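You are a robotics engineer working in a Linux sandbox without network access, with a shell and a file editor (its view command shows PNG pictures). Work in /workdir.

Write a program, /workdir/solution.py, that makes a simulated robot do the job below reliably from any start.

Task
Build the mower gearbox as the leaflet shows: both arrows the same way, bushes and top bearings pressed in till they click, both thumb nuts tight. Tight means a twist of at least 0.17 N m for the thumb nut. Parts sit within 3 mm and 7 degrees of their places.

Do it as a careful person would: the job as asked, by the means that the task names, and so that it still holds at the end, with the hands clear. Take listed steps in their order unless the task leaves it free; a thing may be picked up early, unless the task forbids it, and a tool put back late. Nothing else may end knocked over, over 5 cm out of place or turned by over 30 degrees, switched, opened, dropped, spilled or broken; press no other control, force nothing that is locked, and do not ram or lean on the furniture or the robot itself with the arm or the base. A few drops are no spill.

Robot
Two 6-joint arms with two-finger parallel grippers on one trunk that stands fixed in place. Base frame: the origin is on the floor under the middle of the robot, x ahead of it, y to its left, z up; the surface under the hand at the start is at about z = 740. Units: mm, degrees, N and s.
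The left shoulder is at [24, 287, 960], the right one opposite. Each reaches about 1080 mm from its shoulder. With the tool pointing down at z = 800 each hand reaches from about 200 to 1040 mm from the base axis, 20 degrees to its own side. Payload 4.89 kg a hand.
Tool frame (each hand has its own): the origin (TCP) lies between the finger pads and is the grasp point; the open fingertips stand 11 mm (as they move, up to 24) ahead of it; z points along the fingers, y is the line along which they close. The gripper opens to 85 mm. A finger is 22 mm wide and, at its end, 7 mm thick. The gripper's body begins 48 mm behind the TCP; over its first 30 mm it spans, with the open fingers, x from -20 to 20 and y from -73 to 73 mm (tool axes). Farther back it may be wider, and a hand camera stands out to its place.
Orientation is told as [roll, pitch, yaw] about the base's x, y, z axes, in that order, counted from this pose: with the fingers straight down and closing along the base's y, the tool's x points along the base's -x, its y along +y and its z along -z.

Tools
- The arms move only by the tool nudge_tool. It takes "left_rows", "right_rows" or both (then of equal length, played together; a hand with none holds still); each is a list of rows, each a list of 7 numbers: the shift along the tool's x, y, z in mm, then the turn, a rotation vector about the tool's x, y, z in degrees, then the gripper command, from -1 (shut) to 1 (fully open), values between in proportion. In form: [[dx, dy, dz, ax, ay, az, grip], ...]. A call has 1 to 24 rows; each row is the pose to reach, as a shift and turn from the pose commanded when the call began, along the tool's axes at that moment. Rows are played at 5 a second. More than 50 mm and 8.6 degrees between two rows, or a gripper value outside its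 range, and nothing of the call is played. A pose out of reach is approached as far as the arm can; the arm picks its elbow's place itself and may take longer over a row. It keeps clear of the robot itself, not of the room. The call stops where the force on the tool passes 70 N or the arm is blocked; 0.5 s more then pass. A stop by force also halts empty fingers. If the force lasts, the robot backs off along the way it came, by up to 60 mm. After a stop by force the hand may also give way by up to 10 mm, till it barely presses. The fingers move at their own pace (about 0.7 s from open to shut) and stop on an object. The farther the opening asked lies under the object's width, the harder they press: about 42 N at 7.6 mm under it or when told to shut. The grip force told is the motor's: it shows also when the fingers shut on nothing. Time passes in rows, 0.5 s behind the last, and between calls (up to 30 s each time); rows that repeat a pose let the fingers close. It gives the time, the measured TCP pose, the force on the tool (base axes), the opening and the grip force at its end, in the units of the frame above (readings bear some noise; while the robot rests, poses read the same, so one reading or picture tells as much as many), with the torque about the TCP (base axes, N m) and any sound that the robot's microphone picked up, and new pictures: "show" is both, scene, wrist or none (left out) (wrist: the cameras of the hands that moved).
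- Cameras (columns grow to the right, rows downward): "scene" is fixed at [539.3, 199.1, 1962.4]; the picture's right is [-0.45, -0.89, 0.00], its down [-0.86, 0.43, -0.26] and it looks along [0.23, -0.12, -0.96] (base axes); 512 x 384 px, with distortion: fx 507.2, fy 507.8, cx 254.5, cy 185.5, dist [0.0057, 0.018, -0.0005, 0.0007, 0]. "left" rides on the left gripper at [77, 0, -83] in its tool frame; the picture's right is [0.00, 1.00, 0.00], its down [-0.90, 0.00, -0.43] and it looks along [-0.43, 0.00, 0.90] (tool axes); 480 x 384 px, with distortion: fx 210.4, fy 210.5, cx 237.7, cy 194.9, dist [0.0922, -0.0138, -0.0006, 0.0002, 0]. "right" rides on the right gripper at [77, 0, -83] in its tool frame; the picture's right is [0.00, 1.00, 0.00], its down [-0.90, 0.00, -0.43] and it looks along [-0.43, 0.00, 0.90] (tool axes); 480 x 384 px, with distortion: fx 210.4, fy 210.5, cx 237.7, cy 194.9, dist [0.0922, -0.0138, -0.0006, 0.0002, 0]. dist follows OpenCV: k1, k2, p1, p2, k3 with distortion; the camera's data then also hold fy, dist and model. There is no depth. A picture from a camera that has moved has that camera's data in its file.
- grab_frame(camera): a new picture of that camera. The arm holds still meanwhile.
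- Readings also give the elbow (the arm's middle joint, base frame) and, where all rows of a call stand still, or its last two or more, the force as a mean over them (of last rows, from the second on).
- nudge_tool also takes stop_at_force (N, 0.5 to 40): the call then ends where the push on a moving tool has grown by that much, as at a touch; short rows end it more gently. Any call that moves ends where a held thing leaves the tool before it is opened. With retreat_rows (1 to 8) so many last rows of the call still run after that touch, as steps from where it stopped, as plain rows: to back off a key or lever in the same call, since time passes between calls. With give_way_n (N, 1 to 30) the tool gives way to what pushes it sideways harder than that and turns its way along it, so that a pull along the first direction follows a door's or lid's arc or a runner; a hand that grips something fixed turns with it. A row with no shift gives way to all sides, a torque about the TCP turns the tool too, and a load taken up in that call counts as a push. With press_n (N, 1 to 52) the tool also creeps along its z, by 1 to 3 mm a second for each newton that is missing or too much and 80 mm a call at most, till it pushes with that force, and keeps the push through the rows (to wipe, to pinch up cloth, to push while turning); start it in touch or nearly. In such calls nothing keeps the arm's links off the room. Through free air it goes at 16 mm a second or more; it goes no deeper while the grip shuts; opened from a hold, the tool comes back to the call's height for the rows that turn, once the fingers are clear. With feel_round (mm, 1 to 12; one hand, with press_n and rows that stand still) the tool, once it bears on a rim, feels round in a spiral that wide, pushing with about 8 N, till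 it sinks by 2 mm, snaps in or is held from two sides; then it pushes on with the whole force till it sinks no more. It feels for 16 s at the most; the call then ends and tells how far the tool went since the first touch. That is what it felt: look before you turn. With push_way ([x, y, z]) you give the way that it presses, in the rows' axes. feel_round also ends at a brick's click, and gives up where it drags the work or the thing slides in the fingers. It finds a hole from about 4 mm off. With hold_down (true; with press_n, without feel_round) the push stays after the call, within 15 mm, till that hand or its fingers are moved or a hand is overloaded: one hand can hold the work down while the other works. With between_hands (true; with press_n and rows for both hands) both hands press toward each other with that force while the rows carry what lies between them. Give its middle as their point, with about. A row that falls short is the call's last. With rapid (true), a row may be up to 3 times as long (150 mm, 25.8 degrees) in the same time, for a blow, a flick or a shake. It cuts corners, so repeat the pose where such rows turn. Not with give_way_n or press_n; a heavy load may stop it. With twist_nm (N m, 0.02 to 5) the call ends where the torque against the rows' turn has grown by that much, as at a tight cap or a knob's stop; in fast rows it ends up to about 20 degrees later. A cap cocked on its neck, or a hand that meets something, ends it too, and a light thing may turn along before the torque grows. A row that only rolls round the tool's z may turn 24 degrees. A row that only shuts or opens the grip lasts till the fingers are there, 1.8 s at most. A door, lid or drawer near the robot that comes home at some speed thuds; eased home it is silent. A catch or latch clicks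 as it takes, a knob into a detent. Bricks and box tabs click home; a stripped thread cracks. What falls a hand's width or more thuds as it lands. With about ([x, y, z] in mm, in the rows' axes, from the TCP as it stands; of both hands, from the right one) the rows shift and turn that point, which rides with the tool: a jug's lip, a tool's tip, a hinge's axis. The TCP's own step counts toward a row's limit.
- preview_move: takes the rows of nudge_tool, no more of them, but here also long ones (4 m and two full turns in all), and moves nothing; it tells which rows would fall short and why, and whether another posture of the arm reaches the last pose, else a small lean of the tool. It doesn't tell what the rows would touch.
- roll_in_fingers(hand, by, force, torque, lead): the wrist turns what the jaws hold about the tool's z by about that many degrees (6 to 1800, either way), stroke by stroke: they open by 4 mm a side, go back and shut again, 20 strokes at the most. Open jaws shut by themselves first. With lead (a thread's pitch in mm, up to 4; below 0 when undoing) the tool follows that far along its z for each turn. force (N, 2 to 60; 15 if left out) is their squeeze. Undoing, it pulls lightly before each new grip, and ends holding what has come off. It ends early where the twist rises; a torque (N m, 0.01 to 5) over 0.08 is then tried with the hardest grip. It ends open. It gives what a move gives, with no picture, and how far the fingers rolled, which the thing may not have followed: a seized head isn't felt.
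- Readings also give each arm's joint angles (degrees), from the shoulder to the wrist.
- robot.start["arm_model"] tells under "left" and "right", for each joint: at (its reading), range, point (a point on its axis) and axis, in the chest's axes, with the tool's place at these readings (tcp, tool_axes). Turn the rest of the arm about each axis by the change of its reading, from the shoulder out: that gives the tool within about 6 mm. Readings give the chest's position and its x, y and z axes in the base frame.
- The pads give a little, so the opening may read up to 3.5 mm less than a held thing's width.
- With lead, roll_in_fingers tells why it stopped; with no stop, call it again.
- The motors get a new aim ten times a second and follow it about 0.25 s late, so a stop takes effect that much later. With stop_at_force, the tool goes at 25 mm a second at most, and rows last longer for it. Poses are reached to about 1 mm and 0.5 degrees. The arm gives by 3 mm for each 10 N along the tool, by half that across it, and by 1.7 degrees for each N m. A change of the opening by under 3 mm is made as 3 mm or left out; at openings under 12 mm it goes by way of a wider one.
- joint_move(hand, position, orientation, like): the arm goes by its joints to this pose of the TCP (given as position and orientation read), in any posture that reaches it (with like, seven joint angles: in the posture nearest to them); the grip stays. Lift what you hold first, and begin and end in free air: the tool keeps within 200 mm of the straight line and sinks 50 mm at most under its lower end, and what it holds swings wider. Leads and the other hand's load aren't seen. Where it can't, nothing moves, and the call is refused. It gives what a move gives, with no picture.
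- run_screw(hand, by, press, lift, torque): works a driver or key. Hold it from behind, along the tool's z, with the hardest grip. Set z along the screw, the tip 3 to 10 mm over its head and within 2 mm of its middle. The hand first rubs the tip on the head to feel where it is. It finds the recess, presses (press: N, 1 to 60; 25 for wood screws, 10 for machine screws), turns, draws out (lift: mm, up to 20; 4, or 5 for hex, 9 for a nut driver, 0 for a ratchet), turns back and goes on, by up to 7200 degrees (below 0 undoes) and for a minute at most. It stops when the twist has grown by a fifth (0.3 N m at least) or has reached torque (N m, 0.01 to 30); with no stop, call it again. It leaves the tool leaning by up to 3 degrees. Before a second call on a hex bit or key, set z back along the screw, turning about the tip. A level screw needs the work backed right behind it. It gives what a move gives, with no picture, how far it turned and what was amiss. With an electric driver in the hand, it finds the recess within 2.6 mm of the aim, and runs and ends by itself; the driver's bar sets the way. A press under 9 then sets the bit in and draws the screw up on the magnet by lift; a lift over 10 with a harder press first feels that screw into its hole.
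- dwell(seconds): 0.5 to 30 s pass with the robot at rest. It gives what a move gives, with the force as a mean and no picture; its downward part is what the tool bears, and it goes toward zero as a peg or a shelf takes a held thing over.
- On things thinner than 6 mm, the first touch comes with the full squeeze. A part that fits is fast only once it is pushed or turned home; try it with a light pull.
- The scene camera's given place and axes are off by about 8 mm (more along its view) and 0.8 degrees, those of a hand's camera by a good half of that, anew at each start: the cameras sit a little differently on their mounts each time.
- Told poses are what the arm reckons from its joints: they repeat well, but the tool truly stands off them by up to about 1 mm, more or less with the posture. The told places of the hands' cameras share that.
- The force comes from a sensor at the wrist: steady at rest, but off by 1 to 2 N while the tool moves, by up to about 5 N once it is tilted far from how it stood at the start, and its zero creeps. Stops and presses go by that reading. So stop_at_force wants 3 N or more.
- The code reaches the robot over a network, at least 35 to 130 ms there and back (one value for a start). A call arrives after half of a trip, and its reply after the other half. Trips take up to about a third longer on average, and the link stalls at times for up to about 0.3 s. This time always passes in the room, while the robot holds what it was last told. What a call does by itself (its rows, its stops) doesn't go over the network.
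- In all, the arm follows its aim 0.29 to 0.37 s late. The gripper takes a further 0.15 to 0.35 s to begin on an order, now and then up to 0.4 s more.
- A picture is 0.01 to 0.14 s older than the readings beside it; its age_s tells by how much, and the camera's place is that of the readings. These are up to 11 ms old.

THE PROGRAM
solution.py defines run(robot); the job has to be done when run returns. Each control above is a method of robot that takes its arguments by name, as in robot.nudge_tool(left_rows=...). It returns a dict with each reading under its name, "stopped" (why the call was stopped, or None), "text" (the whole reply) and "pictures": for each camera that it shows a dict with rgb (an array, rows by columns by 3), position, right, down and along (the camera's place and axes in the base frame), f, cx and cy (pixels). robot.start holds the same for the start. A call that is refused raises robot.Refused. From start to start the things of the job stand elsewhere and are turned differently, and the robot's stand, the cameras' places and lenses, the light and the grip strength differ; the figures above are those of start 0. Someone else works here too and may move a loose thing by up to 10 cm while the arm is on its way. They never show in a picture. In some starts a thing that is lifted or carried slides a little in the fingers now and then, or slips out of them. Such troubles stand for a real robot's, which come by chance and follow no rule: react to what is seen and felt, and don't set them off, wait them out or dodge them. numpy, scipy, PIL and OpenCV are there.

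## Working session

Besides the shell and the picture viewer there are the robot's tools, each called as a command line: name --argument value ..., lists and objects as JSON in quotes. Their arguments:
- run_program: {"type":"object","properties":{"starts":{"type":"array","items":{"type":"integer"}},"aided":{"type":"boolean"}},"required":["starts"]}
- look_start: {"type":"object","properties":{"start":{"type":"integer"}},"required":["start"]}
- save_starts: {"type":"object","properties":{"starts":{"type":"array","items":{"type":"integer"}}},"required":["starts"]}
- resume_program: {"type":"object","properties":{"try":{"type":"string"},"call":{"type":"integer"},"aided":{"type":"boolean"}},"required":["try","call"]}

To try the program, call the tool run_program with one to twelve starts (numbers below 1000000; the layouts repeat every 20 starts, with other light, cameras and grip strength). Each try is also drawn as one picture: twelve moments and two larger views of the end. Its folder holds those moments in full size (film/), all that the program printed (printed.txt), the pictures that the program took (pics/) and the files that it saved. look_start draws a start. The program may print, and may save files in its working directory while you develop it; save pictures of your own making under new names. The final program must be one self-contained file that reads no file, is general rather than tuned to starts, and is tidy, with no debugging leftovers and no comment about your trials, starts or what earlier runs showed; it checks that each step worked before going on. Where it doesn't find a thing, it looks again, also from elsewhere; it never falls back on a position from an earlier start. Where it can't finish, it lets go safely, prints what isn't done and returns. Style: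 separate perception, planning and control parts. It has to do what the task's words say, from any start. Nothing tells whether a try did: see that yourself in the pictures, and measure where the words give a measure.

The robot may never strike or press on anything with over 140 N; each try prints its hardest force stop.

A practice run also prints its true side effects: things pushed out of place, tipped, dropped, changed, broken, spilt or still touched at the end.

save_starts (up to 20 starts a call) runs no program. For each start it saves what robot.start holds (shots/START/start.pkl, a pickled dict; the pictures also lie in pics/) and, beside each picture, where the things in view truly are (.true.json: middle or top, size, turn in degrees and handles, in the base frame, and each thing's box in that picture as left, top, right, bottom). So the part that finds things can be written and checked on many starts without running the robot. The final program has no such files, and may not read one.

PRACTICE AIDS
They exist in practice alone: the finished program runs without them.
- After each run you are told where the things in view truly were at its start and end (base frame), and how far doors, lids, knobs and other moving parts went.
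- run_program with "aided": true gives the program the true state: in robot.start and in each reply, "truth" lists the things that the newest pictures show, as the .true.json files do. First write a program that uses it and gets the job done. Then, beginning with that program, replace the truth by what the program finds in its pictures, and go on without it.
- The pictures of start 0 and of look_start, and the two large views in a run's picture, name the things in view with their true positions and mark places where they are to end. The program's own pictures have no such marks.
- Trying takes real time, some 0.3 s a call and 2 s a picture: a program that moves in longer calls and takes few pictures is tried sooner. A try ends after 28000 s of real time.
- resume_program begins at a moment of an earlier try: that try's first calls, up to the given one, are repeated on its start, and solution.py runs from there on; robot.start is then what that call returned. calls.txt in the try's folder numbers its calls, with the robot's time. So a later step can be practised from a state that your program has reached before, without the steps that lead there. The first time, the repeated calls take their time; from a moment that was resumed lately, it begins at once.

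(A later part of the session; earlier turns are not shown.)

```bash
cd /workdir; ls; wc -l src/*.py dev/*.py; cat tmp/top.log | tail -20; ls runs | tail -20
```

```text
__pycache__
dev
pics
runs
shots
solution.py
src
start0
tmp
    64 src/00_head.py
   107 src/05_kit.py
   249 src/10_view.py
   230 src/12_base.py
   249 src/14_parts.py
    91 src/16_strays.py
    73 src/20_reach.py
   228 src/22_scene.py
   252 src/24_plans.py
    99 src/30_arm.py
   210 src/32_crew.py
   121 src/38_scout.py
   287 src/40_job.py
    31 dev/ba1.py
    31 dev/ba2.py
   112 dev/c1.py
    31 dev/c2.py
    29 dev/c3.py
    45 dev/drop.py
    45 dev/f1.py
    32 dev/f2.py
    27 dev/f3.py
    17 dev/f4.py
    10 dev/f5.py
    20 dev/f6.py
    98 dev/log.py
    19 dev/m1.py
    35 dev/m2.py
    67 dev/mlib.py
    70 dev/mock.py
    18 dev/p1.py
    12 dev/p2.py
    17 dev/p3.py
    14 dev/p4.py
    18 dev/p5.py
    21 dev/p6.py
    43 dev/per.py
    25 dev/reach.py
    19 dev/s1.py
    10 dev/s2.py
    14 dev/t1.py
    10 dev/t2.py
    13 dev/t3.py
    39 dev/vw.py
    29 dev/x1.py
    48 dev/x2.py
    26 dev/x3.py
    51 dev/xlib.py
  3406 total
Mem:            3984        1822        2022          13         364        2162
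  RSS %CPU COMMAND;335748 5.5 python3.13;325340 5.5 python3.13;301352 5.5 python3.13;296320 5.4 python3.13;293608 5.5 python3.13;291704 5.7 python3.13;19868  0.3 process_api;
02:39:14
Mem:            3984        1834        2001          13         373        2150
  RSS %CPU COMMAND;335872 5.4 python3.13;325404 5.4 python3.13;301708 5.6 python3.13;301360 5.4 python3.13;296460 5.3 python3.13;293688 5.4 python3.13;19916  0.3 process_api;
02:39:44
Mem:            3984        1827        2017          13         364        2157
  RSS %CPU COMMAND;336000 5.3 python3.13;325520 5.3 python3.13;301736 5.5 python3.13;301480 5.2 python3.13;296460 5.2 python3.13;293772 5.3 python3.13;19916  0.3 process_api;
02:40:14
Mem:            3984        1626        2170          13         413        2358
  RSS %CPU COMMAND;336012 5.2 python3.13;325540 5.2 python3.13;301820 5.3 python3.13;301612 5.1 python3.13;296600 5.0 python3.13;20516  0.3 process_api;15476  0.3 python3.13;
02:40:44
Mem:            3984         597        3051          13         562        3387
  RSS %CPU COMMAND;296644 5.0 python3.13;18500  0.3 process_api;15480  0.3 python3.13;15412  0.3 python3.13;15400  0.3 python3.13;15364  0.3 python3.13;15292  0.3 python3.13;
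02:41:14
Mem:            3984         363        3275          13         572        3621
  RSS %CPU COMMAND;15368  0.3 python3.13;14836  0.3 process_api;13304  0.3 python3.13; 5036  0.0 bash; 3988  0.0 ps; 3392  0.0 tr; 3260  0.0 head;
02:41:44
Mem:            3984         349        3293          13         569        3635
  RSS %CPU COMMAND;13872  0.3 process_api;13304  0.3 python3.13; 5036  0.0 bash; 3980  0.0 ps; 3380  0.0 tr; 3244  0.0 head; 2580  0.0 bash;
020_start29
020_start30
020_start32
020_start33
020_start36
020_start39
021_start0
021_start1
021_start2
021_start3
021_start4
021_start5
021_start6
021_start7
022_start1
022_start11
022_start15
022_start3
022_start8
022_start9
```

```bash
cd /workdir; cat src/00_head.py src/05_kit.py src/10_view.py
```

```text
"""Builds the mower gearbox of the leaflet with two arms.

The file has five parts: the kit's measures, perception, planning, control and the job itself.
Lengths are in mm, angles in degrees and forces in N, all in the robot's base frame.
"""
import itertools
import re
from dataclasses import dataclass, field, replace
from functools import cached_property, lru_cache, partial

import cv2
import numpy as np
from scipy.ndimage import gaussian_filter1d, maximum_filter
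from scipy.optimize import least_squares, linear_sum_assignment
from scipy.spatial import cKDTree
from scipy.spatial.transform import Rotation

UP = np.array([0.0, 0.0, 1.0])
TOOL_DOWN = np.diag([-1.0, 1.0, -1.0])


def wrap(angle):
    return (angle + 180.0) % 360.0 - 180.0


def attitude(yaw, tilt=0.0):
    """The axes of a thing that is turned by yaw and whose top leans backwards by tilt."""
    (c, s, _), (ct, st, _) = heading(yaw), heading(tilt)
    return np.array([[c * ct, -s, -c * st], [s * ct, c, -s * st], [st, 0, ct]])


def heading(yaw):
    return np.array([np.cos(np.radians(yaw)), np.sin(np.radians(yaw)), 0.0])


def apart(a, b):
    """The level distance between two points."""
    return float(np.hypot(a[0] - b[0], a[1] - b[1]))


@dataclass(frozen=True)
class Pose:
    """A tool pose whose fingers close along a level line.

    At yaw 0 the camera is on the robot's side. A tilt below 0 lifts the camera.
    """
    position: np.ndarray
    yaw: float = 0.0
    tilt: float = 0.0

    @cached_property
    def axes(self):
        return attitude(self.yaw, self.tilt) @ TOOL_DOWN

    def moved(self, shift):
        return replace(self, position=self.position + shift)

    def raised(self, height):
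        return self.moved(height * UP)

    def at_height(self, z):
        return self.raised(z - self.position[2])


# ----------------------------------------------------------------------------------------------
# The kit. The base's and the cover's own frames lie under their middle hole, x along the arrow.
# ----------------------------------------------------------------------------------------------

BENCH_Z, BENCH_FRONT = 740.0, 595.0
HOLES = (43.125, 0.0, -43.125)
STUDS = (86.25, -98.25)
BODY_MIDDLE = -6.0
FLANGE_TOP, DECK_TOP, STUD_TOP = 7.0, 18.0, 87.0
COVER_SHOULDER, COVER_TOP = 44.0, 56.0
BASE_HALF, COVER_HALF, RACK_HALF = (122.0, 50.0), (106.0, 40.0), (62.0, 25.0)
RACK_FLOOR, RACK_TOP, RACK_HOLES = 6.0, 28.0, (40.0, 0.0, -40.0)


@dataclass(frozen=True, eq=False)
class Shape:
    """A thing that the fingers can take. Heights count from its foot as it stands upright."""
    name: str
    tiers: tuple          # its cross-section, from below: bottom, top, radius
    grip_height: float    # where the fingertips end when they hold it by its top tier

    @property
    def height(self):
        return self.tiers[-1][1]

    @property
    def radius(self):
        return max(radius for _, _, radius in self.tiers)

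    def depth(self, tilt):
        """How far its middle lies over its lowest point when it is so tilted."""
        cos, sin, _ = heading(tilt)
        return max(radius * abs(sin) + (self.height / 2 - z) * cos for bottom, top, radius in self.tiers for z in (bottom, top))

    def top(self, tilt):
        return self.depth(tilt) + self.depth(tilt + 180)


@dataclass(frozen=True, eq=False)
class Kind(Shape):
    """A kind of round part."""
    count: int
    metal: str
    face: tuple           # the inner and outer radius of its top face
    bore: tuple           # the bore's radius, and how far under the top it begins
    rests: tuple          # the tilts at which it can lie still
    rims: tuple           # circular edges seen from above: height, radius
    lower_rims: tuple = ()
    cores: tuple = ()     # what is solid of its toothed or grooved tiers: bottom, top, radius

    @property
    def walls(self):
        """The tiers that are smooth cylinders."""
        return tuple(tier for tier in self.tiers if not any(tier[0] <= core[0] < tier[1] for core in self.cores))

    @property
    def alike_both_ways(self):
        return len(self.tiers) == 1


BASE = Shape('base', ((0, FLANGE_TOP, 50), (FLANGE_TOP, DECK_TOP, 40)), FLANGE_TOP + 2.5)
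COVER = Shape('cover', ((0, COVER_SHOULDER, 40), (COVER_SHOULDER, COVER_TOP, 21)), COVER_SHOULDER + 2)
BUSH = Kind('bush', ((0, 10, 7.5), (10, 18, 11)), 10.5, 3, 'bronze', (6.7, 10.6), (5.4, 1.2), (0, 70, 90, 180),
            ((17.5, 11), (10, 11), (0.5, 7.5)))
DOWEL = Kind('dowel', ((0, 22, 6),), 13, 2, 'steel', (3.9, 5.4), (3.9, 0), (0, 90), ((21.1, 5.9), (0.7, 5.9)))
SPACER = Kind('spacer', ((0, 12, 9),), 4, 1, 'steel', (5.0, 9.0), (5.2, 0.5), (0, 90), ((12, 8.95), (0.8, 8.95)))
LARGE_GEAR = Kind('large gear', ((0, 9.7, 30), (9.7, 23, 11.1)), 13, 1, 'steel', (5.8, 10.2), (5.3, 0.5), (0, 90, 145, 180),
                  ((22.2, 11.2), (9.7, 24.5)), ((0, 24.5),), ((0, 9.7, 24.5),))
DOUBLE_GEAR = Kind('double gear', ((0, 12, 17), (12, 21.6, 30), (21.6, 32, 11.1)), 23.5, 1, 'brass', (5.5, 10.1), (5.35, 0.5),
                   (0, 43, 90, 151, 180), ((31.2, 11.2), (21.6, 24.6)), ((12, 24.6), (0, 11)), ((12, 21.6, 24.6), (0, 12, 11)))
SMALL_GEAR = Kind('small gear', ((0, 10, 17), (10, 20, 11.1)), 11.5, 1, 'steel', (5.5, 10.5), (5.4, 0.4), (0, 90, 120, 180),
                  ((19.3, 11.1),), ((0, 11),), ((0, 10, 11),))
NUT = Kind('thumb nut', ((0, 14, 11.9),), 4, 2, 'brass', (5.3, 11.1), (4.4, 1.0), (0, 90), ((13.2, 11.9), (0.7, 11.9)))
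BEARING = Kind('top bearing', ((0, 8, 9), (8, 16, 12.4)), 8.5, 3, 'steel', (5.6, 9.1), (5.5, 0), (0, 66, 90, 180),
               ((16, 9.3), (14.5, 12.5), (8, 12.5), (0.5, 9)))
PULLEY = Kind('pulley', ((0, 14, 25), (14, 23, 11)), 15.5, 1, 'steel', (5.2, 11.0), (5.2, 0), (0, 90, 147, 180),
              ((23, 11), (14, 11), (14, 25), (2, 25)), (), ((12.5, 14, 25), (0, 2, 25), (2, 12.5, 19)))
SHORT_SHAFT = Kind('short shaft', ((0, 74, 5),), 56, 2, 'steel', (0, 3.9), (), (0, 58, 68, 90), ((74, 3.9), (1.1, 5)))
LONG_SHAFT = Kind('long shaft', ((0, 94, 5),), 76, 1, 'steel', (0, 3.9), (), (0, 58, 72, 90), ((94, 3.9), (1.1, 5)))
SHAFTS = (LONG_SHAFT, SHORT_SHAFT)
RINGS = (BUSH, DOWEL, SPACER, LARGE_GEAR, DOUBLE_GEAR, SMALL_GEAR, NUT, BEARING, PULLEY)


@dataclass(frozen=True, eq=False)
class Seat:
    """Where a part belongs, along the base. Heights are those of its foot over the bench."""
    kind: Shape
    along: float
    height: float
    entries: tuple        # where it meets a hole or a pin on its way down
    teeth: float = 0.0    # where its teeth meet those of its neighbour
    snaps: bool = False


BUSH_SEATS = [Seat(BUSH, along, 8, (DECK_TOP,), snaps=True) for along in HOLES]
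DOWEL_SEATS = [Seat(DOWEL, along, 7, (STUD_TOP, DECK_TOP)) for along in STUDS]
SHAFT_SEATS = [Seat(kind, along, 7, (26,)) for kind, along in zip((LONG_SHAFT, SHORT_SHAFT, SHORT_SHAFT), HOLES)]
GEAR_SEATS = [Seat(SPACER, HOLES[0], 26, (101,)), Seat(LARGE_GEAR, HOLES[2], 26, (81,)),
              Seat(DOUBLE_GEAR, HOLES[1], 26, (81,), teeth=35.7), Seat(SMALL_GEAR, HOLES[0], 38, (101,), teeth=47.7)]
COVER_SEAT = Seat(COVER, BODY_MIDDLE, DECK_TOP, (101, STUD_TOP, 29))
NUT_SEATS = [Seat(NUT, along, 74, (STUD_TOP,)) for along in STUDS]
BEARING_SEATS = [Seat(BEARING, along, 66, (top, 74), snaps=True) for along, top in zip(HOLES, (101, 81, 81))]
PULLEY_SEAT = Seat(PULLEY, HOLES[0], 82, (101,))
SEATS = BUSH_SEATS + DOWEL_SEATS + SHAFT_SEATS + GEAR_SEATS + NUT_SEATS + BEARING_SEATS + [PULLEY_SEAT]
THREAD_START, THREAD_PITCH = 81.4, 1.25


# ----------------------------------------------------------------------------------------------
# Perception: pictures and outlines
# ----------------------------------------------------------------------------------------------

def fingertip_lead(opening):
    """How far the fingertips stand ahead of the TCP."""
    return float(np.interp(opening, [0, 12, 21, 32, 42.5, 53, 64, 75, 85], [24.1, 24.4, 24.3, 23.7, 22.5, 20.7, 18.1, 14.9, 11.0]))


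def hand_boxes(opening):
    """The hand as boxes (x, y and z spans in the tool frame); the last three lie behind the camera."""
    tip, gap = fingertip_lead(opening), opening / 2
    finger = [((-11, 11), (gap, gap + 7.5), (tip - 7, tip)),
              ((-11, 11), (gap, gap + 13.5), (tip - 38, tip - 7)),
              ((-19, 19), (gap, gap + 32), (tip - 56, tip - 38)),
              ((-20, 20), (14, max(gap + 32, 66)), (-90, tip - 56))]
    mirrored = [(x, (-y[1], -y[0]), z) for x, y, z in finger]
    return finger + mirrored + [((-20, 20), (-26, 26), (-100, -48)), ((60, 98), (-14, 14), (-118, -76)),
                                ((-58, -28), (-20, 20), (-118, -78)), ((-40, 40), (-40, 40), (-200, -98))]


class Camera:
    """A hand camera with what has been learnt about it: its true mount and its colour cast."""

    def __init__(self):
        self.error = np.zeros(6)
        self.wood = np.zeros(2)
        self.told_mounts = []

    def told_mount(self):
        places, axes = zip(*self.told_mounts)
        return np.mean(places, 0), Rotation.from_matrix(np.array(axes)).mean().as_matrix()


class View:
    """One picture of a hand camera, with the pose of the tool that carried it."""

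    def __init__(self, picture, camera, tool_place, tool_axes, opening):
        self.camera, self.opening = camera, opening
        self.rgb = np.asarray(picture['rgb'])
        self.told_place = np.array(picture['position'], float)
        self.told_axes = Rotation.from_matrix(np.array([picture['right'], picture['down'], picture['along']]).T).as_matrix()
        self.focus = np.array([picture['f'], picture.get('fy', picture['f'])])
        self.centre = np.array([picture['cx'], picture['cy']])
        self.lens = np.array(picture.get('dist', np.zeros(5)), float)
        camera.told_mounts.append((tool_axes.T @ (self.told_place - tool_place), tool_axes.T @ self.told_axes))
        place, axes = camera.told_mount()
        self.tool_axes = self.told_axes @ axes.T
        self.tool_place = self.told_place - self.tool_axes @ place
        self.mount(camera.error)

    def mount(self, error):
        """Sets the camera off its told pose by a shift and a turn in its own axes."""
        self.eye = self.told_place + self.told_axes @ error[:3]
        self.axes = self.told_axes @ Rotation.from_rotvec(error[3:], degrees=True).as_matrix()

    def project(self, points):
        local = (points - self.eye) @ self.axes
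        depth = np.maximum(local[..., 2], 1.0)
        x, y = np.clip(local[..., 0] / depth, -1.6, 1.6), np.clip(local[..., 1] / depth, -1.6, 1.6)
        k1, k2, p1, p2, k3 = self.lens
        r = x * x + y * y
        gain = 1 + r * (k1 + r * (k2 + r * k3)) + 2 * (p1 * y + p2 * x)
        return np.stack([x * gain + p2 * r, y * gain + p1 * r], -1) * self.focus + self.centre

    def on_level(self, pixels, z):
        """Where the rays through these pixels meet the level z."""
        matrix = np.array([[self.focus[0], 0, self.centre[0]], [0, self.focus[1], self.centre[1]], [0, 0, 1]])
        flat = cv2.undistortPoints(np.asarray(pixels, float).reshape(-1, 1, 2), matrix, self.lens)[:, 0]
        rays = np.c_[flat, np.ones(len(flat))] @ self.axes.T
        return self.eye + rays * ((z - self.eye[2]) / np.minimum(rays[:, 2], -1e-3))[:, None]

    @staticmethod
    def sample(image, pixels, method=cv2.INTER_LINEAR):
        flat = pixels.reshape(-1, 2).astype(np.float32)
        width = min(len(flat) + 1, 4096)
        grid = np.concatenate([flat, np.zeros((width - len(flat) % width, 2), np.float32)]).reshape(-1, width, 2)
        values = cv2.remap(image, grid, None, method).reshape(-1, *image.shape[2:])
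        return values[:len(flat)].reshape(*pixels.shape[:-1], *image.shape[2:])

    def tones(self):
        """The picture on a scale where equal steps are about equally visible."""
        return np.log(self.rgb.astype(np.float32) + 25)

    @cached_property
    def smooth(self):
        return cv2.GaussianBlur(self.rgb, (0, 0), 0.7)

    def hues(self, pixels):
        """How much redder and how much bluer than the bench's wood the picture is at these pixels."""
        logs = np.log(self.sample(self.smooth, pixels).astype(np.float32) + 6)
        return logs[..., ::2] - logs[..., 1:2] - self.camera.wood

    @cached_property
    def mask(self):
        """255 where the picture shows neither the hand nor its own border."""
        mask = np.zeros(self.rgb.shape[:2], np.uint8)
        mask[5:-3, 3:-3] = 255
        for box in hand_boxes(self.opening)[:-3]:
            corners = np.array(list(itertools.product(*box))) @ self.tool_axes.T + self.tool_place
            cv2.fillConvexPoly(mask, cv2.convexHull(np.round(self.project(corners)).astype(np.int32)), 0)
        return cv2.erode(mask, np.ones((3, 3), np.uint8))

    def clear(self, pixels):
        return self.sample(self.mask, pixels) > 230

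    def sees(self, points):
        return self.clear(self.project(points))


@lru_cache(maxsize=46)
def picture_edges(view, blur):
    """A picture's edge field, in thousandths to save memory."""
    return (1000 * edge_field(view.tones(), blur) * (view.mask > 0)[..., None]).astype(np.int16)


def edge_field(tones, blur):
    """Per pixel, the way towards the brighter side and the doubled angle across any edge of colour."""
    smooth = cv2.GaussianBlur(tones, (0, 0), blur)
    gx, gy = (cv2.Scharr(smooth, -1, *order) / 32 for order in ((1, 0), (0, 1)))
    faint = (0.03 / np.hypot(blur, 0.7)) ** 2
    xx, xy, yy = (gx * gx).mean(2), (gx * gy).mean(2), (gy * gy).mean(2)
    gx, gy = gx.mean(2), gy.mean(2)
    size, energy = np.sqrt(gx * gx + gy * gy + faint), xx + yy + faint
    return np.dstack([gx / size, gy / size, (xx - yy) / energy, 2 * xy / energy]).astype(np.float32)


@dataclass
class Outline:
    """Points on a thing's edges with their tangents.

    Sign 1 means that the tangent's right side is the brighter one, -1 the darker one, 0 either.
    """
    points: np.ndarray
    tangents: np.ndarray
    signs: np.ndarray

    @staticmethod
    def circle(centre, radius, sign=0, count=28):
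        angles = (np.arange(count) + 0.5) * 2 * np.pi / count
        out = np.c_[np.cos(angles), np.sin(angles), 0 * angles]
        return Outline(np.array(centre) + radius * out, np.cross(UP, out), np.full(count, sign))

    @staticmethod
    def line(start, end, sign=0, spacing=4.0):
        start, way = np.array(start, float), np.subtract(end, start)
        count = max(1, round(np.linalg.norm(way) / spacing))
        steps = (np.arange(count)[:, None] + 0.5) / count
        return Outline(start + steps * way, np.tile(way / np.linalg.norm(way), (count, 1)), np.full(count, sign))

    @staticmethod
    def polygon(corners, z, sign=0, spacing=4.0):
        return Outline.join([Outline.line((*a, z), (*b, z), sign, spacing) for a, b in zip(corners, corners[1:] + corners[:1])])

    @staticmethod
    def join(outlines):
        return Outline(*(np.concatenate([getattr(o, name) for o in outlines]) for name in ('points', 'tangents', 'signs')))

    def only(self, chosen):
        return Outline(self.points[chosen], self.tangents[chosen], self.signs[chosen])

    def placed(self, place, axes=np.eye(3)):
        return Outline(self.points @ axes.T + place, self.tangents @ axes.T, self.signs)

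    def in_picture(self, view):
        """The outline's pixels, and their unit normals towards the tangents' right side."""
        pixels = view.project(self.points)
        along = view.project(self.points + 0.1 * self.tangents) - pixels
        return pixels, np.c_[-along[:, 1], along[:, 0]] / np.maximum(np.linalg.norm(along, axis=1, keepdims=True), 1e-9)


def match(view, outline, shifts, blur):
    """For each shift of the outline, the sum of its points' agreement with the picture's edges (each up to 1)."""
    _, normals = outline.in_picture(view)
    nx, ny = normals.T
    either = outline.signs == 0
    weights = np.c_[nx * outline.signs, ny * outline.signs, (nx * nx - ny * ny) * either, 2 * nx * ny * either]
    pixels = view.project(outline.points + np.asarray(shifts)[:, None])
    return view.sample(picture_edges(view, blur), pixels).reshape(len(pixels), -1) @ weights.ravel() / 1000


def level_grid(half, step):
    """Level shifts that fill a square."""
    line = np.arange(-round(half / step), round(half / step) + 1) * step
    return np.stack(np.broadcast_arrays(line[:, None], line[None], 0.0), -1).reshape(-1, 3)


def trace(view, outline, reach):
    """Finds the picture's edges next to an outline: their pixels, their normals and which were found."""
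    pixels, normals = outline.in_picture(view)
    steps = np.arange(-reach - 1.75, reach + 1.8, 0.25)
    profile = view.sample(view.rgb.astype(np.float32), pixels[:, None] + steps[:, None] * normals[:, None], cv2.INTER_CUBIC)
    slope = 4 * gaussian_filter1d(profile, 2.0, axis=1, order=1, mode='nearest')[:, 6:-6]
    signs = outline.signs[:, None]
    strength = np.where(signs == 0, np.sqrt((slope ** 2).mean(2)), slope.mean(2) * signs)
    peaks = (strength[:, 1:-1] >= strength[:, :-2]) & (strength[:, 1:-1] >= strength[:, 2:])
    best = (peaks * strength[:, 1:-1] * np.exp(-0.5 * (steps[7:-7] / reach) ** 2)).argmax(1)
    rows = np.arange(len(best))
    before, top, after = (strength[rows, best + k] for k in range(3))
    offset = steps[7:-7][best] + 0.125 * (before - after) / np.minimum(before - 2 * top + after, -1e-6)
    found = peaks[rows, best] & (top > 3.5) & view.clear(pixels)
    return pixels + np.where(found, offset, 0)[:, None] * normals, normals, found


@dataclass
class Fit:
    values: np.ndarray
    share: float
    count: int
    doubt: np.ndarray


def fit_outline(views, outline_for, pose_of, start, slack, reaches=(2.0, 1.25)):
    """Moves an outline onto the edges of pictures.

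    outline_for(view, values) gives the thing's visible outline in its own frame, pose_of(values) its place
    and axes, and slack how far each value may be off its start. The fit tells which share of the outline lies on edges.
    """
    start = values = np.array(start, float)
    for reach in reaches:
        traced, visible = [], 0
        for view in views:
            outline = outline_for(view, values)
            placed = outline.placed(*pose_of(values))
            pixels, normals, found = trace(view, placed, reach)
            traced.append((view, outline.points[found], pixels[found], normals[found]))
            visible += view.sees(placed.points).sum()

        def misses(trial):
            place, axes = pose_of(trial)
            off = [((view.project(points @ axes.T + place) - pixels) * normals).sum(1) for view, points, pixels, normals in traced]
            return np.concatenate(off + [0.3 * (trial - start) / slack])

        result = least_squares(misses, values, loss=soft_loss(len(start)), f_scale=0.3 * reach, x_scale='jac', max_nfev=15)
        values = result.x
    hits = int((np.abs(result.fun[:-len(start)]) < 0.6).sum())
    doubt = 0.3 * np.sqrt(np.diag(np.linalg.pinv(result.jac.T @ result.jac)))
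    return Fit(values, hits / max(visible, 1), hits, doubt)


def soft_loss(plain):
    """A loss that shrugs off stray edges, but is a plain square for the last terms."""
    def loss(squares):
        rho = np.array([np.log1p(squares), 1 / (1 + squares), np.zeros_like(squares)])
        rho[0, -plain:], rho[1, -plain:] = squares[-plain:], 1
        return rho
    return loss
```

```bash
cd /workdir; cat src/12_base.py src/14_parts.py
```

```text
# ----------------------------------------------------------------------------------------------
# Perception: the base, the cover and the cameras' mounts
# ----------------------------------------------------------------------------------------------

@dataclass(frozen=True)
class Frame:
    """The place and heading of a thing that stands level."""
    place: np.ndarray
    yaw: float

    @cached_property
    def axes(self):
        return attitude(self.yaw)

    def point(self, along, across=0.0, height=0.0):
        return self.place + self.axes @ [along, across, height]

    def local(self, points):
        return (points - self.place) @ self.axes

    def world(self, points):
        return points @ self.axes.T + self.place

    def moved(self, shift):
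        return Frame(self.place + shift, self.yaw)


def level_pose(values):
    return values[:3], attitude(values[3])


def arrow_outline(tail, across, z, sign):
    corners = [(0, -2.5), (17, -2.5), (17, -6.2), (30, 0), (17, 6.2), (17, 2.5), (0, 2.5)]
    return Outline.polygon([(tail + x, across + y) for x, y in corners], z, sign, 3.0)


def straight_sides(half_length, half_width, corner, z, spacing=5.0):
    """The straight stretches round a rounded rectangle about the body's middle, counter-clockwise."""
    a, b, m = half_length, half_width, BODY_MIDDLE
    ends = [((m - a + corner, -b), (m + a - corner, -b)), ((m + a, corner - b), (m + a, b - corner)),
            ((m + a - corner, b), (m - a + corner, b)), ((m - a, b - corner), (m - a, corner - b))]
    return Outline.join([Outline.line((*p, z), (*q, z), 0, spacing) for p, q in ends])


def facing_away(outline, eye):
    """The stretches of a counter-clockwise top edge whose side wall the eye cannot see."""
    return outline.only((np.cross(outline.tangents, UP) * (eye - outline.points)).sum(1) < 0)


def hidden_by_block(points, eye, half_width, top):
    """Which points lie behind the gearbox's body, if that is so wide and reaches up to top."""
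    heights = np.linspace(points[:, 2] + 0.5, top, 8)
    on_ray = points + ((heights - points[:, 2]) / (eye[2] - points[:, 2]))[..., None] * (eye - points)
    corner = np.maximum(np.abs(on_ray[..., :2] - [BODY_MIDDLE, 0]) - [106 - 22, half_width - 22], 0)
    return (np.linalg.norm(corner, axis=-1) < 23).any(0) & (points[:, 2] < top - 1)


def open_holes(z, shaft_radius, stud_radius, taken):
    return ([Outline.circle((x, 0, z), shaft_radius, 1) for x in HOLES if x not in taken]
            + [Outline.circle((x, 0, z), stud_radius, 1, 20) for x in STUDS if x not in taken])


def base_outline(eye, taken=(), covered=False):
    """The base's edges as seen from eye, in its own frame, without the holes that are taken."""
    dots = [Outline.circle((BODY_MIDDLE + x, y, FLANGE_TOP), 3.25, 1, 14) for x in (-112.2, 112.2) for y in (-39.1, 39.1)]
    edges = dots + [facing_away(straight_sides(122, 50, 16, FLANGE_TOP), eye)]
    if not covered:
        edges += [arrow_outline(28.3, 24.0, DECK_TOP, 1)] + open_holes(DECK_TOP, 7.8, 6.25, taken)
    outline = Outline.join(edges)
    return outline.only(~hidden_by_block(outline.points, eye, 40, DECK_TOP + covered * COVER_SHOULDER))


def cover_outline(eye, taken=()):
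    """The cover's edges as seen from eye, in its own frame, without the holes that are taken."""
    edges = [straight_sides(106, 21, 16, COVER_TOP), facing_away(straight_sides(106, 40, 30, COVER_SHOULDER), eye),
             arrow_outline(29.0, 30.3, COVER_SHOULDER, -1)]
    outline = Outline.join(edges + open_holes(COVER_TOP, 9.3, 5.4, taken))
    return outline.only(~hidden_by_block(outline.points, eye, 21, COVER_TOP))


def locate_body(views, outline_from, guess, spread=4.0, swing=2.0, heights=(0.0,)):
    """Finds the base or the cover within so many mm and degrees of a guess. Gives its frame and the fit."""
    for blur, step, turn in ((2.5, 2.5, 2.0), (1.0, 1.0, 0.7)):
        shifts, trials = level_grid(spread, step), []
        for height, yaw in itertools.product(heights, guess.yaw + turn * np.arange(-round(swing / turn), round(swing / turn) + 1)):
            frame = Frame(guess.place + height * UP, yaw)
            scores = sum(match(view, outline_from(frame.local(view.eye)).placed(frame.place, frame.axes), shifts, blur) for view in views)
            trials.append((scores.max(), Frame(frame.place + shifts[scores.argmax()], yaw)))
        guess = max(trials, key=lambda trial: trial[0])[1]
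        spread, swing, heights = 3.0, 1.4, (0.0,) if len(heights) == 1 else (-2.0, 0.0, 2.0)
    fit = fit_outline(views, lambda view, _: outline_from(guess.local(view.eye)), level_pose,
                      [*guess.place, guess.yaw], [5, 5, 1 if len(heights) == 1 else 5, 5])
    return Frame(fit.values[:3], fit.values[3]), fit


def track_body(view, outline_from, guess):
    """Measures the base or the cover that should be about at the guess. Gives its frame, or None."""
    fits = []
    for spread, swing in ((1.0, 0.5), (4.0, 2.0), (25.0, 12.0)):
        fits.append(locate_body([view], outline_from, guess, spread, swing))
        if fits[-1][1].share > 0.6:
            break
    frame, fit = max(fits, key=lambda pair: pair[1].share)
    return Frame(np.r_[frame.place[:2], guess.place[2]], frame.yaw) if fit.share > 0.48 and fit.count > 50 else None


class Chart:
    """A tint that pictures show, laid out over the bench and averaged over those pictures."""
    STEP = 3.0
    XS, YS = np.arange(500.0, 1230.0, STEP), np.arange(-820.0, 820.0, STEP)

    def __init__(self, views, tint, z, speck=0):
        """With speck, only what stands out within a square of so many cells is kept."""
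        points = np.stack(np.broadcast_arrays(self.XS[:, None], self.YS[None], z), -1)
        total, weights = np.zeros(points.shape[:2]), np.zeros(points.shape[:2])
        for view in views:
            steep = (view.eye[2] - z) / np.linalg.norm(points - view.eye, axis=-1)
            near, layer = steep > 0.55, np.zeros(steep.shape, np.float32)
            pixels = view.project(points[near])
            layer[near] = tint(view.hues(pixels))
            if speck:
                layer = cv2.morphologyEx(layer, cv2.MORPH_TOPHAT, np.ones((speck, speck), np.uint8))
            weight = view.clear(pixels) * steep[near] ** (2 if speck else 6)
            total[near] += weight * layer[near]
            weights[near] += weight
        self.seen = weights > 1e-3
        self.values = (total / (weights + (0.5 if speck else 1e-6))).astype(np.float32)

    def places(self, chosen):
        rows, columns = np.nonzero(chosen)
        return np.c_[self.XS[rows], self.YS[columns]]

    def peaks(self, count):
        """The places on the bench under the chart's highest spots."""
        scores = cv2.GaussianBlur(self.values, (0, 0), 0.8)
        chosen = (scores == maximum_filter(scores, 5)) & (scores > 0.03) & (self.XS[:, None] > BENCH_FRONT)
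        return [np.r_[place, BENCH_Z] for place in self.places(chosen)[np.argsort(-scores[chosen])[:count]]]

    def oblongs(self, half_length, half_width, count=3):
        """The middles and headings where the chart is most like a lone oblong of this size."""
        signed = np.where(self.seen, self.values - 0.5, 0).astype(np.float32)
        line = np.arange(-50, 51) * self.STEP
        yaws, scores = np.arange(0.0, 180.0, 4.0), []
        for yaw in yaws:
            x, y = line[:, None], line[None]
            c, s, _ = heading(yaw)
            outside = np.maximum(np.abs(c * x + s * y) - half_length, np.abs(c * y - s * x) - half_width)
            inner, rim = outside < 0, (outside > 6) & (outside < 20)
            scores.append(cv2.filter2D(signed, -1, (inner / inner.sum() - rim / rim.sum()).astype(np.float32), borderType=cv2.BORDER_CONSTANT))
        best, turned = np.max(scores, 0), np.argmax(scores, 0)
        rows, columns = np.nonzero((best == maximum_filter(best, 31)) & (best > 0.4))
        order = np.argsort(-best[rows, columns])[:count]
        return [(np.array([self.XS[r], self.YS[c], BENCH_Z]), yaws[turned[r, c]]) for r, c in zip(rows[order], columns[order])]


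def greyness(hues):
    return np.clip((hues[..., 1] - 0.17) / 0.2, 0, 1)


def shine(hues):
    """Like greyness, but it takes in steel that mirrors some of the wood."""
    return np.clip((hues[..., 1] - 0.05) / 0.3, 0, 1)


def redness(hues):
    return np.clip((hues[..., 0] - 0.25) / 0.2, 0, 1)


def learn_wood(views):
    """Takes the commonest hue of a camera's pictures of the bench as that of the wood."""
    camera = views[0].camera
    hues = np.concatenate([view.hues(np.argwhere(view.mask.T)[::7]) for view in views]) + camera.wood
    warmth = hues[:, 0] - hues[:, 1]
    camera.wood = np.median(hues[warmth > 0.6 * np.percentile(warmth, 75)], 0)


def best_views(views, point, count):
    """The views that show a point most squarely."""
    seeing = [view for view in views if view.sees(point + level_grid(40, 20)).mean() > 0.5]
    return sorted(seeing, key=lambda view: apart(view.eye, point))[:count]


def find_body(views, outline_from, tint, level, half_size, heights=(0.0,)):
    """Searches pictures of the bench for the base or the cover, by colour first and then by its edges."""
    found = []
    for middle, yaw in Chart(views, tint, BENCH_Z + level).oblongs(*half_size):
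        for view, turn in itertools.product(best_views(views, middle, 2), (yaw, yaw + 180)):
            guess = Frame(middle - BODY_MIDDLE * heading(turn), turn)
            found.append(locate_body([view], outline_from, guess, 20.0, 6.0, heights))
        if any(fit.share > 0.6 for _, fit in found):
            break
    found = [(frame, fit) for frame, fit in found if fit.share > 0.45 and fit.count > 70]
    return max(found, key=lambda pair: pair[1].count)[0] if found else None


def calibrate(views, guess):
    """Finds a camera's true mount from pictures of the bare base. Gives the base's frame, or None."""
    camera = views[0].camera
    frames = [locate_body([view], base_outline, guess, 25.0, 4.0, (-12.0, -6.0, 0.0, 6.0, 12.0)) for view in views]
    good = [(view, frame) for view, (frame, fit) in zip(views, frames) if fit.share > 0.45 and fit.count > 60]
    if len(good) < 4:
        return None
    values = np.r_[camera.error, guess.place[:2], guess.yaw]
    for reach in (2.0, 1.5, 1.25):
        traced = []
        for view, frame in good:
            outline = base_outline(frame.local(view.eye))
            pixels, normals, found = trace(view, outline.placed(frame.place, frame.axes), reach)
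            traced.append((view, outline.points[found], pixels[found], normals[found]))

        def misses(trial):
            place, axes = np.r_[trial[6:8], BENCH_Z], attitude(trial[8])
            off = []
            for view, points, pixels, normals in traced:
                view.mount(trial[:6])
                off.append(((view.project(points @ axes.T + place) - pixels) * normals).sum(1))
            return off

        values = least_squares(lambda trial: np.concatenate(misses(trial)), values, loss='cauchy', f_scale=0.3 * reach, x_scale='jac').x
        errors = [np.median(np.abs(off)) for off in misses(values)]
        base = Frame(np.r_[values[6:8], BENCH_Z], values[8])
        good = [(view, base) for view, _ in good]
    agreed = np.median(errors) < 0.6
    if agreed:
        camera.error = values[:6]
    for view in views:
        view.mount(camera.error)
    return base if agreed else None


# ----------------------------------------------------------------------------------------------
# Perception: the round parts
# ----------------------------------------------------------------------------------------------

HUES = {'steel': np.linspace((-0.3, 0.45), (-0.1, 0.24), 12),
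        'bronze': np.linspace((0.38, -0.35), (-0.14, 0.1), 24),
        'brass': np.r_[np.linspace((0.12, -0.66), (-0.14, -0.33), 12), np.linspace((-0.14, -0.33), (-0.29, 0.08), 12)]}


def hidden_by_tiers(points, eye, tiers):
    """Which points lie behind a stack of cylinders on the z axis."""
    ray = eye - points
    rise = np.where(np.abs(ray[:, 2]) < 1e-6, 1e-6, ray[:, 2])
    closest = -(points[:, :2] * ray[:, :2]).sum(1) / np.maximum((ray[:, :2] ** 2).sum(1), 1e-9)
    hidden = np.zeros(len(points), bool)
    for bottom, top, radius in tiers:
        ends = np.clip(np.sort([(bottom + 0.2 - points[:, 2]) / rise, (top - 0.2 - points[:, 2]) / rise], 0), 0, 1)
        nearest = points[:, :2] + np.clip(closest, *ends)[:, None] * ray[:, :2]
        hidden |= (ends[1] > ends[0]) & (np.linalg.norm(nearest, axis=1) < radius - 0.1)
    return hidden


def part_outline(kind, eye):
    """A part's edges as seen from eye, in its own frame: the origin at its foot, z along its axis."""
    def rim(z, radius, sign=0):
        return Outline.circle((0, 0, z), radius, sign, int(np.clip(3.2 * radius, 20, 48)))

    edges = [rim(z, radius) for z, radius in kind.rims + kind.lower_rims * bool(eye[2] < kind.height)]
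    off_axis, towards = np.hypot(eye[0], eye[1]), np.degrees(np.arctan2(eye[1], eye[0]))
    slant = off_axis / np.linalg.norm(eye - kind.height / 2 * UP)
    for bottom, top, radius in kind.walls:
        if off_axis > 1.5 * radius and (top - bottom) * slant > 2.5:
            for side in (-1, 1):
                foot = radius * heading(towards + side * np.degrees(np.arccos(radius / off_axis)))
                edges.append(Outline.line(foot + (bottom + 0.5) * UP, foot + (top - 0.5) * UP, 0, 2.0 / slant))
    outline = Outline.join(edges)
    solids = [(bottom + 0.5, top - 0.8, radius - 0.1) for bottom, top, radius in kind.walls] + list(kind.cores)
    outline = outline.only(~hidden_by_tiers(outline.points, eye, solids))
    if kind.bore and not -0.3 * off_axis < eye[2] < kind.height + 0.3 * off_axis:
        radius, mouth = kind.bore
        outline = Outline.join([outline, rim(kind.height - mouth, radius, 1) if eye[2] > 0 else rim(mouth, radius, -1)])
    return outline


def face_outline(kind):
    """The edges of a part's top face, which are its sharpest ones."""
    return Outline.join([Outline.circle((0, 0, kind.height), radius, sign) for radius, sign in zip(kind.face, (1, 0)) if radius])


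def locate_part(view, kind, guess, spread):
    """Finds an upright part within so many mm of a guess at its foot. Gives the foot, or None."""
    face = face_outline(kind)
    for blur, step in ((1.5, 1.0), (0.8, 0.4)):
        shifts = level_grid(spread, step)
        guess, spread = guess + shifts[match(view, face.placed(guess), shifts, blur).argmax()], 1.6
    fit = fit_outline([view], lambda *_: face, lambda values: (np.r_[values, guess[2]], np.eye(3)), guess[:2], [3, 3], (1.25, 1.0))
    foot = np.r_[fit.values, guess[2]]
    return foot if fit.share > 0.35 and match(view, face.placed(foot), np.zeros((1, 3)), 0.8)[0] > 0.5 * len(face.points) else None


class Overhead:
    """A picture laid out on a level, one cell to the mm, where circles on that level can be searched for."""

    def __init__(self, view, z):
        half = round(1.15 * (view.eye[2] - z))
        line = np.arange(-half, half + 1.0)
        self.points = np.stack(np.broadcast_arrays(view.eye[0] + line[:, None], view.eye[1] + line[None], z), -1)
        self.pixels = view.project(self.points)
        self.edges = edge_field(view.sample(view.tones(), self.pixels), 0.8) * view.clear(self.pixels)[..., None]

    def circles(self, radius, dark=False):
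        """Per cell, how much the picture shows a circle round it (up to 1), or else a dark disc."""
        line = np.arange(-int(radius) - 2, int(radius) + 3.0)
        x, y = np.meshgrid(line, line)
        band, angle = np.exp(-0.5 * ((np.hypot(x, y) - radius) / 0.6) ** 2), np.arctan2(y, x) * (1 if dark else 2)
        kernels = [(band * wave(angle) / band.sum()).astype(np.float32) for wave in (np.cos, np.sin)]
        return sum(cv2.filter2D(self.edges[..., k + 2 * (not dark)], -1, kernel) for k, kernel in enumerate(kernels))

    def peaks(self, scores, least):
        chosen = (scores == maximum_filter(scores, 9)) & (scores > least)
        return list(zip(scores[chosen], self.points[chosen]))


@dataclass(eq=False)
class Part:
    """A part as it stands or lies. Its foot is the point under its middle, as low as its lowest point."""
    kind: Kind
    foot: np.ndarray
    yaw: float = 0.0
    tilt: float = 0.0

    @property
    def axes(self):
        return attitude(self.yaw, self.tilt)

    @property
    def middle(self):
        return self.foot + self.kind.depth(self.tilt) * UP

    @property
    def origin(self):
        return self.middle - self.kind.height / 2 * self.axes[:, 2]

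    def outline(self, eye):
        axes, origin = self.axes, self.origin
        return part_outline(self.kind, (eye - origin) @ axes).placed(origin, axes)

    def become(self, other):
        self.foot, self.yaw, self.tilt = other.foot, other.yaw, other.tilt


@dataclass
class Sighting:
    """How well a part explains the pictures."""
    part: Part
    agreement: float
    score: float


def looks_like(views, points, metal):
    """A score for the points being of this metal. Glints wash colours out, so the warmest picture counts."""
    warmest = min((np.median(view.hues(view.project(points)), 0) for view in views), key=lambda hue: hue[1])
    return max(10 - 130 * np.linalg.norm(HUES[metal] - warmest, axis=1).min(), -16)


def level_faces(kind):
    """Circles on those upper faces of a part that are wide enough to show its colour: height, radius."""
    top = [(kind.height, np.mean(kind.face))] * (kind is not DOWEL)
    return top + [(z, 20) for _, z, radius in kind.tiers if radius >= 25]


def views_on(views, point, count):
    """The nearest views that show a point."""
    return sorted((view for view in views if view.sees(point + level_grid(6, 6)).mean() > 0.7), key=lambda view: apart(view.eye, point))[:count]


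def try_shifts(views, part, shifts, blur):
    """The shift of a part that suits the pictures' edges best."""
    outlines = [part.outline(view.eye) for view in views]
    sums = sum(match(view, outline, shifts, blur) for view, outline in zip(views, outlines))
    visible = sum(view.sees(outline.points).sum() for view, outline in zip(views, outlines))
    return Sighting(replace(part, foot=part.foot + shifts[sums.argmax()]), sums.max() / max(visible, 1), (sums.max() - 0.42 * visible) / len(views))


def judge(views, part):
    """Tries an upright part within 3 mm of its place, by its edges and its colour."""
    views = views_on(views, part.foot + part.kind.height * UP, 4)
    if not views:
        return Sighting(part, 0.0, -100.0)
    sighting = try_shifts(views, part, level_grid(3, 1.0), 0.8)
    for z, radius in level_faces(part.kind):
        sighting.score += looks_like(views, Outline.circle(sighting.part.foot + z * UP, radius).points, part.kind.metal)
    return sighting


def overlap(a, b):
    return apart(a.foot, b.foot) < a.kind.radius + b.kind.radius - 3


def find_rings(views):
    """Searches pictures for upright parts by their dark bores. Gives, for each place, a sighting of every kind."""
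    spots = []
    for view in views:
        level = Overhead(view, BENCH_Z + 18)
        wide = level.circles(5.3, True) + np.max([level.circles(radius) for radius in (9, 11, 12)], 0)
        narrow = level.circles(3.9, True) + np.maximum(level.circles(6.2), level.circles(12))
        spots += [(score, point, view) for score, point in level.peaks(np.maximum(wide, narrow), 1.25)]
    places, tried = [], []
    for _, point, view in sorted(spots, key=lambda spot: -spot[0]):
        if all(apart(point, other) > 8 for other in tried):
            tried.append(point)
            tops = [view.on_level(view.project(point), BENCH_Z + kind.height - kind.bore[1])[0] for kind in RINGS]
            sightings = [judge(views, Part(kind, np.r_[top[:2], BENCH_Z])) for kind, top in zip(RINGS, tops)]
            places.append(sorted(sightings, key=lambda sighting: -sighting.score))
    found = []
    for place in sorted(places, key=lambda place: -place[0].score):
        best = place[0]
        if best.agreement > 0.45 and best.score > 12 and not any(overlap(best.part, other[0].part) for other in found):
            found.append(place)
    return found


def identify(places, kinds):
    """Shares the places out among the kinds that are wanted, one for each entry. Gives the sightings that hold up."""
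    if not places or not kinds:
        return []
    table = [[next(sighting for sighting in place if sighting.part.kind is kind) for kind in kinds] for place in places]
    rows, columns = linear_sum_assignment([[max(sighting.score, 0) for sighting in row] for row in table], maximize=True)
    chosen = [(table[row][column], places[row][0]) for row, column in zip(rows, columns)]
    return [sighting for sighting, best in chosen if sighting.agreement > 0.45 and sighting.score > max(8, best.score - 25)]


def rack_outline(_eye):
    a, b = RACK_HALF
    return Outline.join([Outline.polygon([(-a, -b), (a, -b), (a, b), (-a, b)], RACK_TOP)] + [Outline.circle((x, 0, RACK_TOP), 6.3, count=12) for x in RACK_HOLES])


def find_rack(views):
    """Searches pictures for the block with the three shafts. Gives its frame, x towards the long shaft, or None."""
    tops = np.array([(x, 0, RACK_FLOOR + seat.kind.height) for x, seat in zip(RACK_HOLES, SHAFT_SEATS)])

    def grey_tops(near, points):
        """How grey the least grey of the three tops is, for each set of them."""
        pixels = [view.project(points) for view in near]
        seen = np.array([view.clear(each) for view, each in zip(near, pixels)])
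        grey = np.array([shine(view.hues(each)) for view, each in zip(near, pixels)])
        return ((grey * seen).sum(0) / np.maximum(seen.sum(0), 1)).min(-1)

    found = []
    for spot in Chart(views, shine, BENCH_Z + tops[1, 2], 5).peaks(12):
        near = best_views(views, spot + RACK_TOP * UP, 6)
        frames = [Frame(spot, yaw) for yaw in np.arange(0.0, 360.0, 3.0)]
        greys = grey_tops(near, np.array([tops @ frame.axes.T + spot for frame in frames])) if near else [0]
        if max(greys) > 0.15:
            frame, fit = locate_body(near[:3], rack_outline, frames[np.argmax(greys)], 5.0, 4.0)
            if fit.share > 0.6:
                turned = [Frame(np.r_[frame.place[:2], BENCH_Z], frame.yaw + turn) for turn in (0, 180)]
                found += [(fit.share + grey_tops(near, tops @ each.axes.T + each.place), each) for each in turned]
    return max(found, key=lambda pair: pair[0])[1] if found else None


def find_leaflet(views, base):
    """Gives the ends of the leaflet's lower edge, the right one first, or None."""
    chart = Chart(views, greyness, BENCH_Z)
    cells = np.stack(np.broadcast_arrays(chart.XS[:, None], chart.YS[None], BENCH_Z), -1)
    on_base = (np.abs(base.local(cells)[..., :2] - [BODY_MIDDLE, 0]) < [135, 62]).all(-1)
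    paper = (chart.values > 0.5) & (cells[..., 0] > 940) & (np.abs(cells[..., 1]) < 640) & ~on_base
    count, labels, stats, _ = cv2.connectedComponentsWithStats(cv2.morphologyEx(paper.astype(np.uint8), cv2.MORPH_OPEN, np.ones((3, 3), np.uint8)))
    if count < 2 or stats[1:, cv2.CC_STAT_AREA].max() < 400:
        return None
    hull = cv2.convexHull(chart.places(labels == 1 + stats[1:, cv2.CC_STAT_AREA].argmax()).astype(np.float32))[:, 0].astype(float)
    hull = cv2.approxPolyDP(hull.astype(np.float32), 4.0, True)[:, 0].astype(float)
    left, right = max(zip(hull, np.roll(hull, -1, 0)), key=lambda edge: edge[0][1] - edge[1][1])
    return np.r_[right, BENCH_Z], np.r_[left, BENCH_Z]


def gearbox_outline(eye, filled, covered):
    """The edges of the gearbox as far as it is built, in the base's frame."""
    taken = {seat.along for seat in filled if (seat.height > DECK_TOP + COVER_SHOULDER) == covered and seat.kind.bore}
    edges = [base_outline(eye, taken, covered)]
    if covered:
        edges.append(cover_outline(eye - DECK_TOP * UP, taken).placed(DECK_TOP * UP))
    for along in taken:
        seat = max((seat for seat in filled if seat.along == along and seat.kind.bore), key=lambda seat: seat.height)
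        if seat.kind in (BUSH, DOWEL, NUT, BEARING):
            edges.append(face_outline(seat.kind).placed(np.array([along, 0, seat.height])))
    return Outline.join(edges)
```

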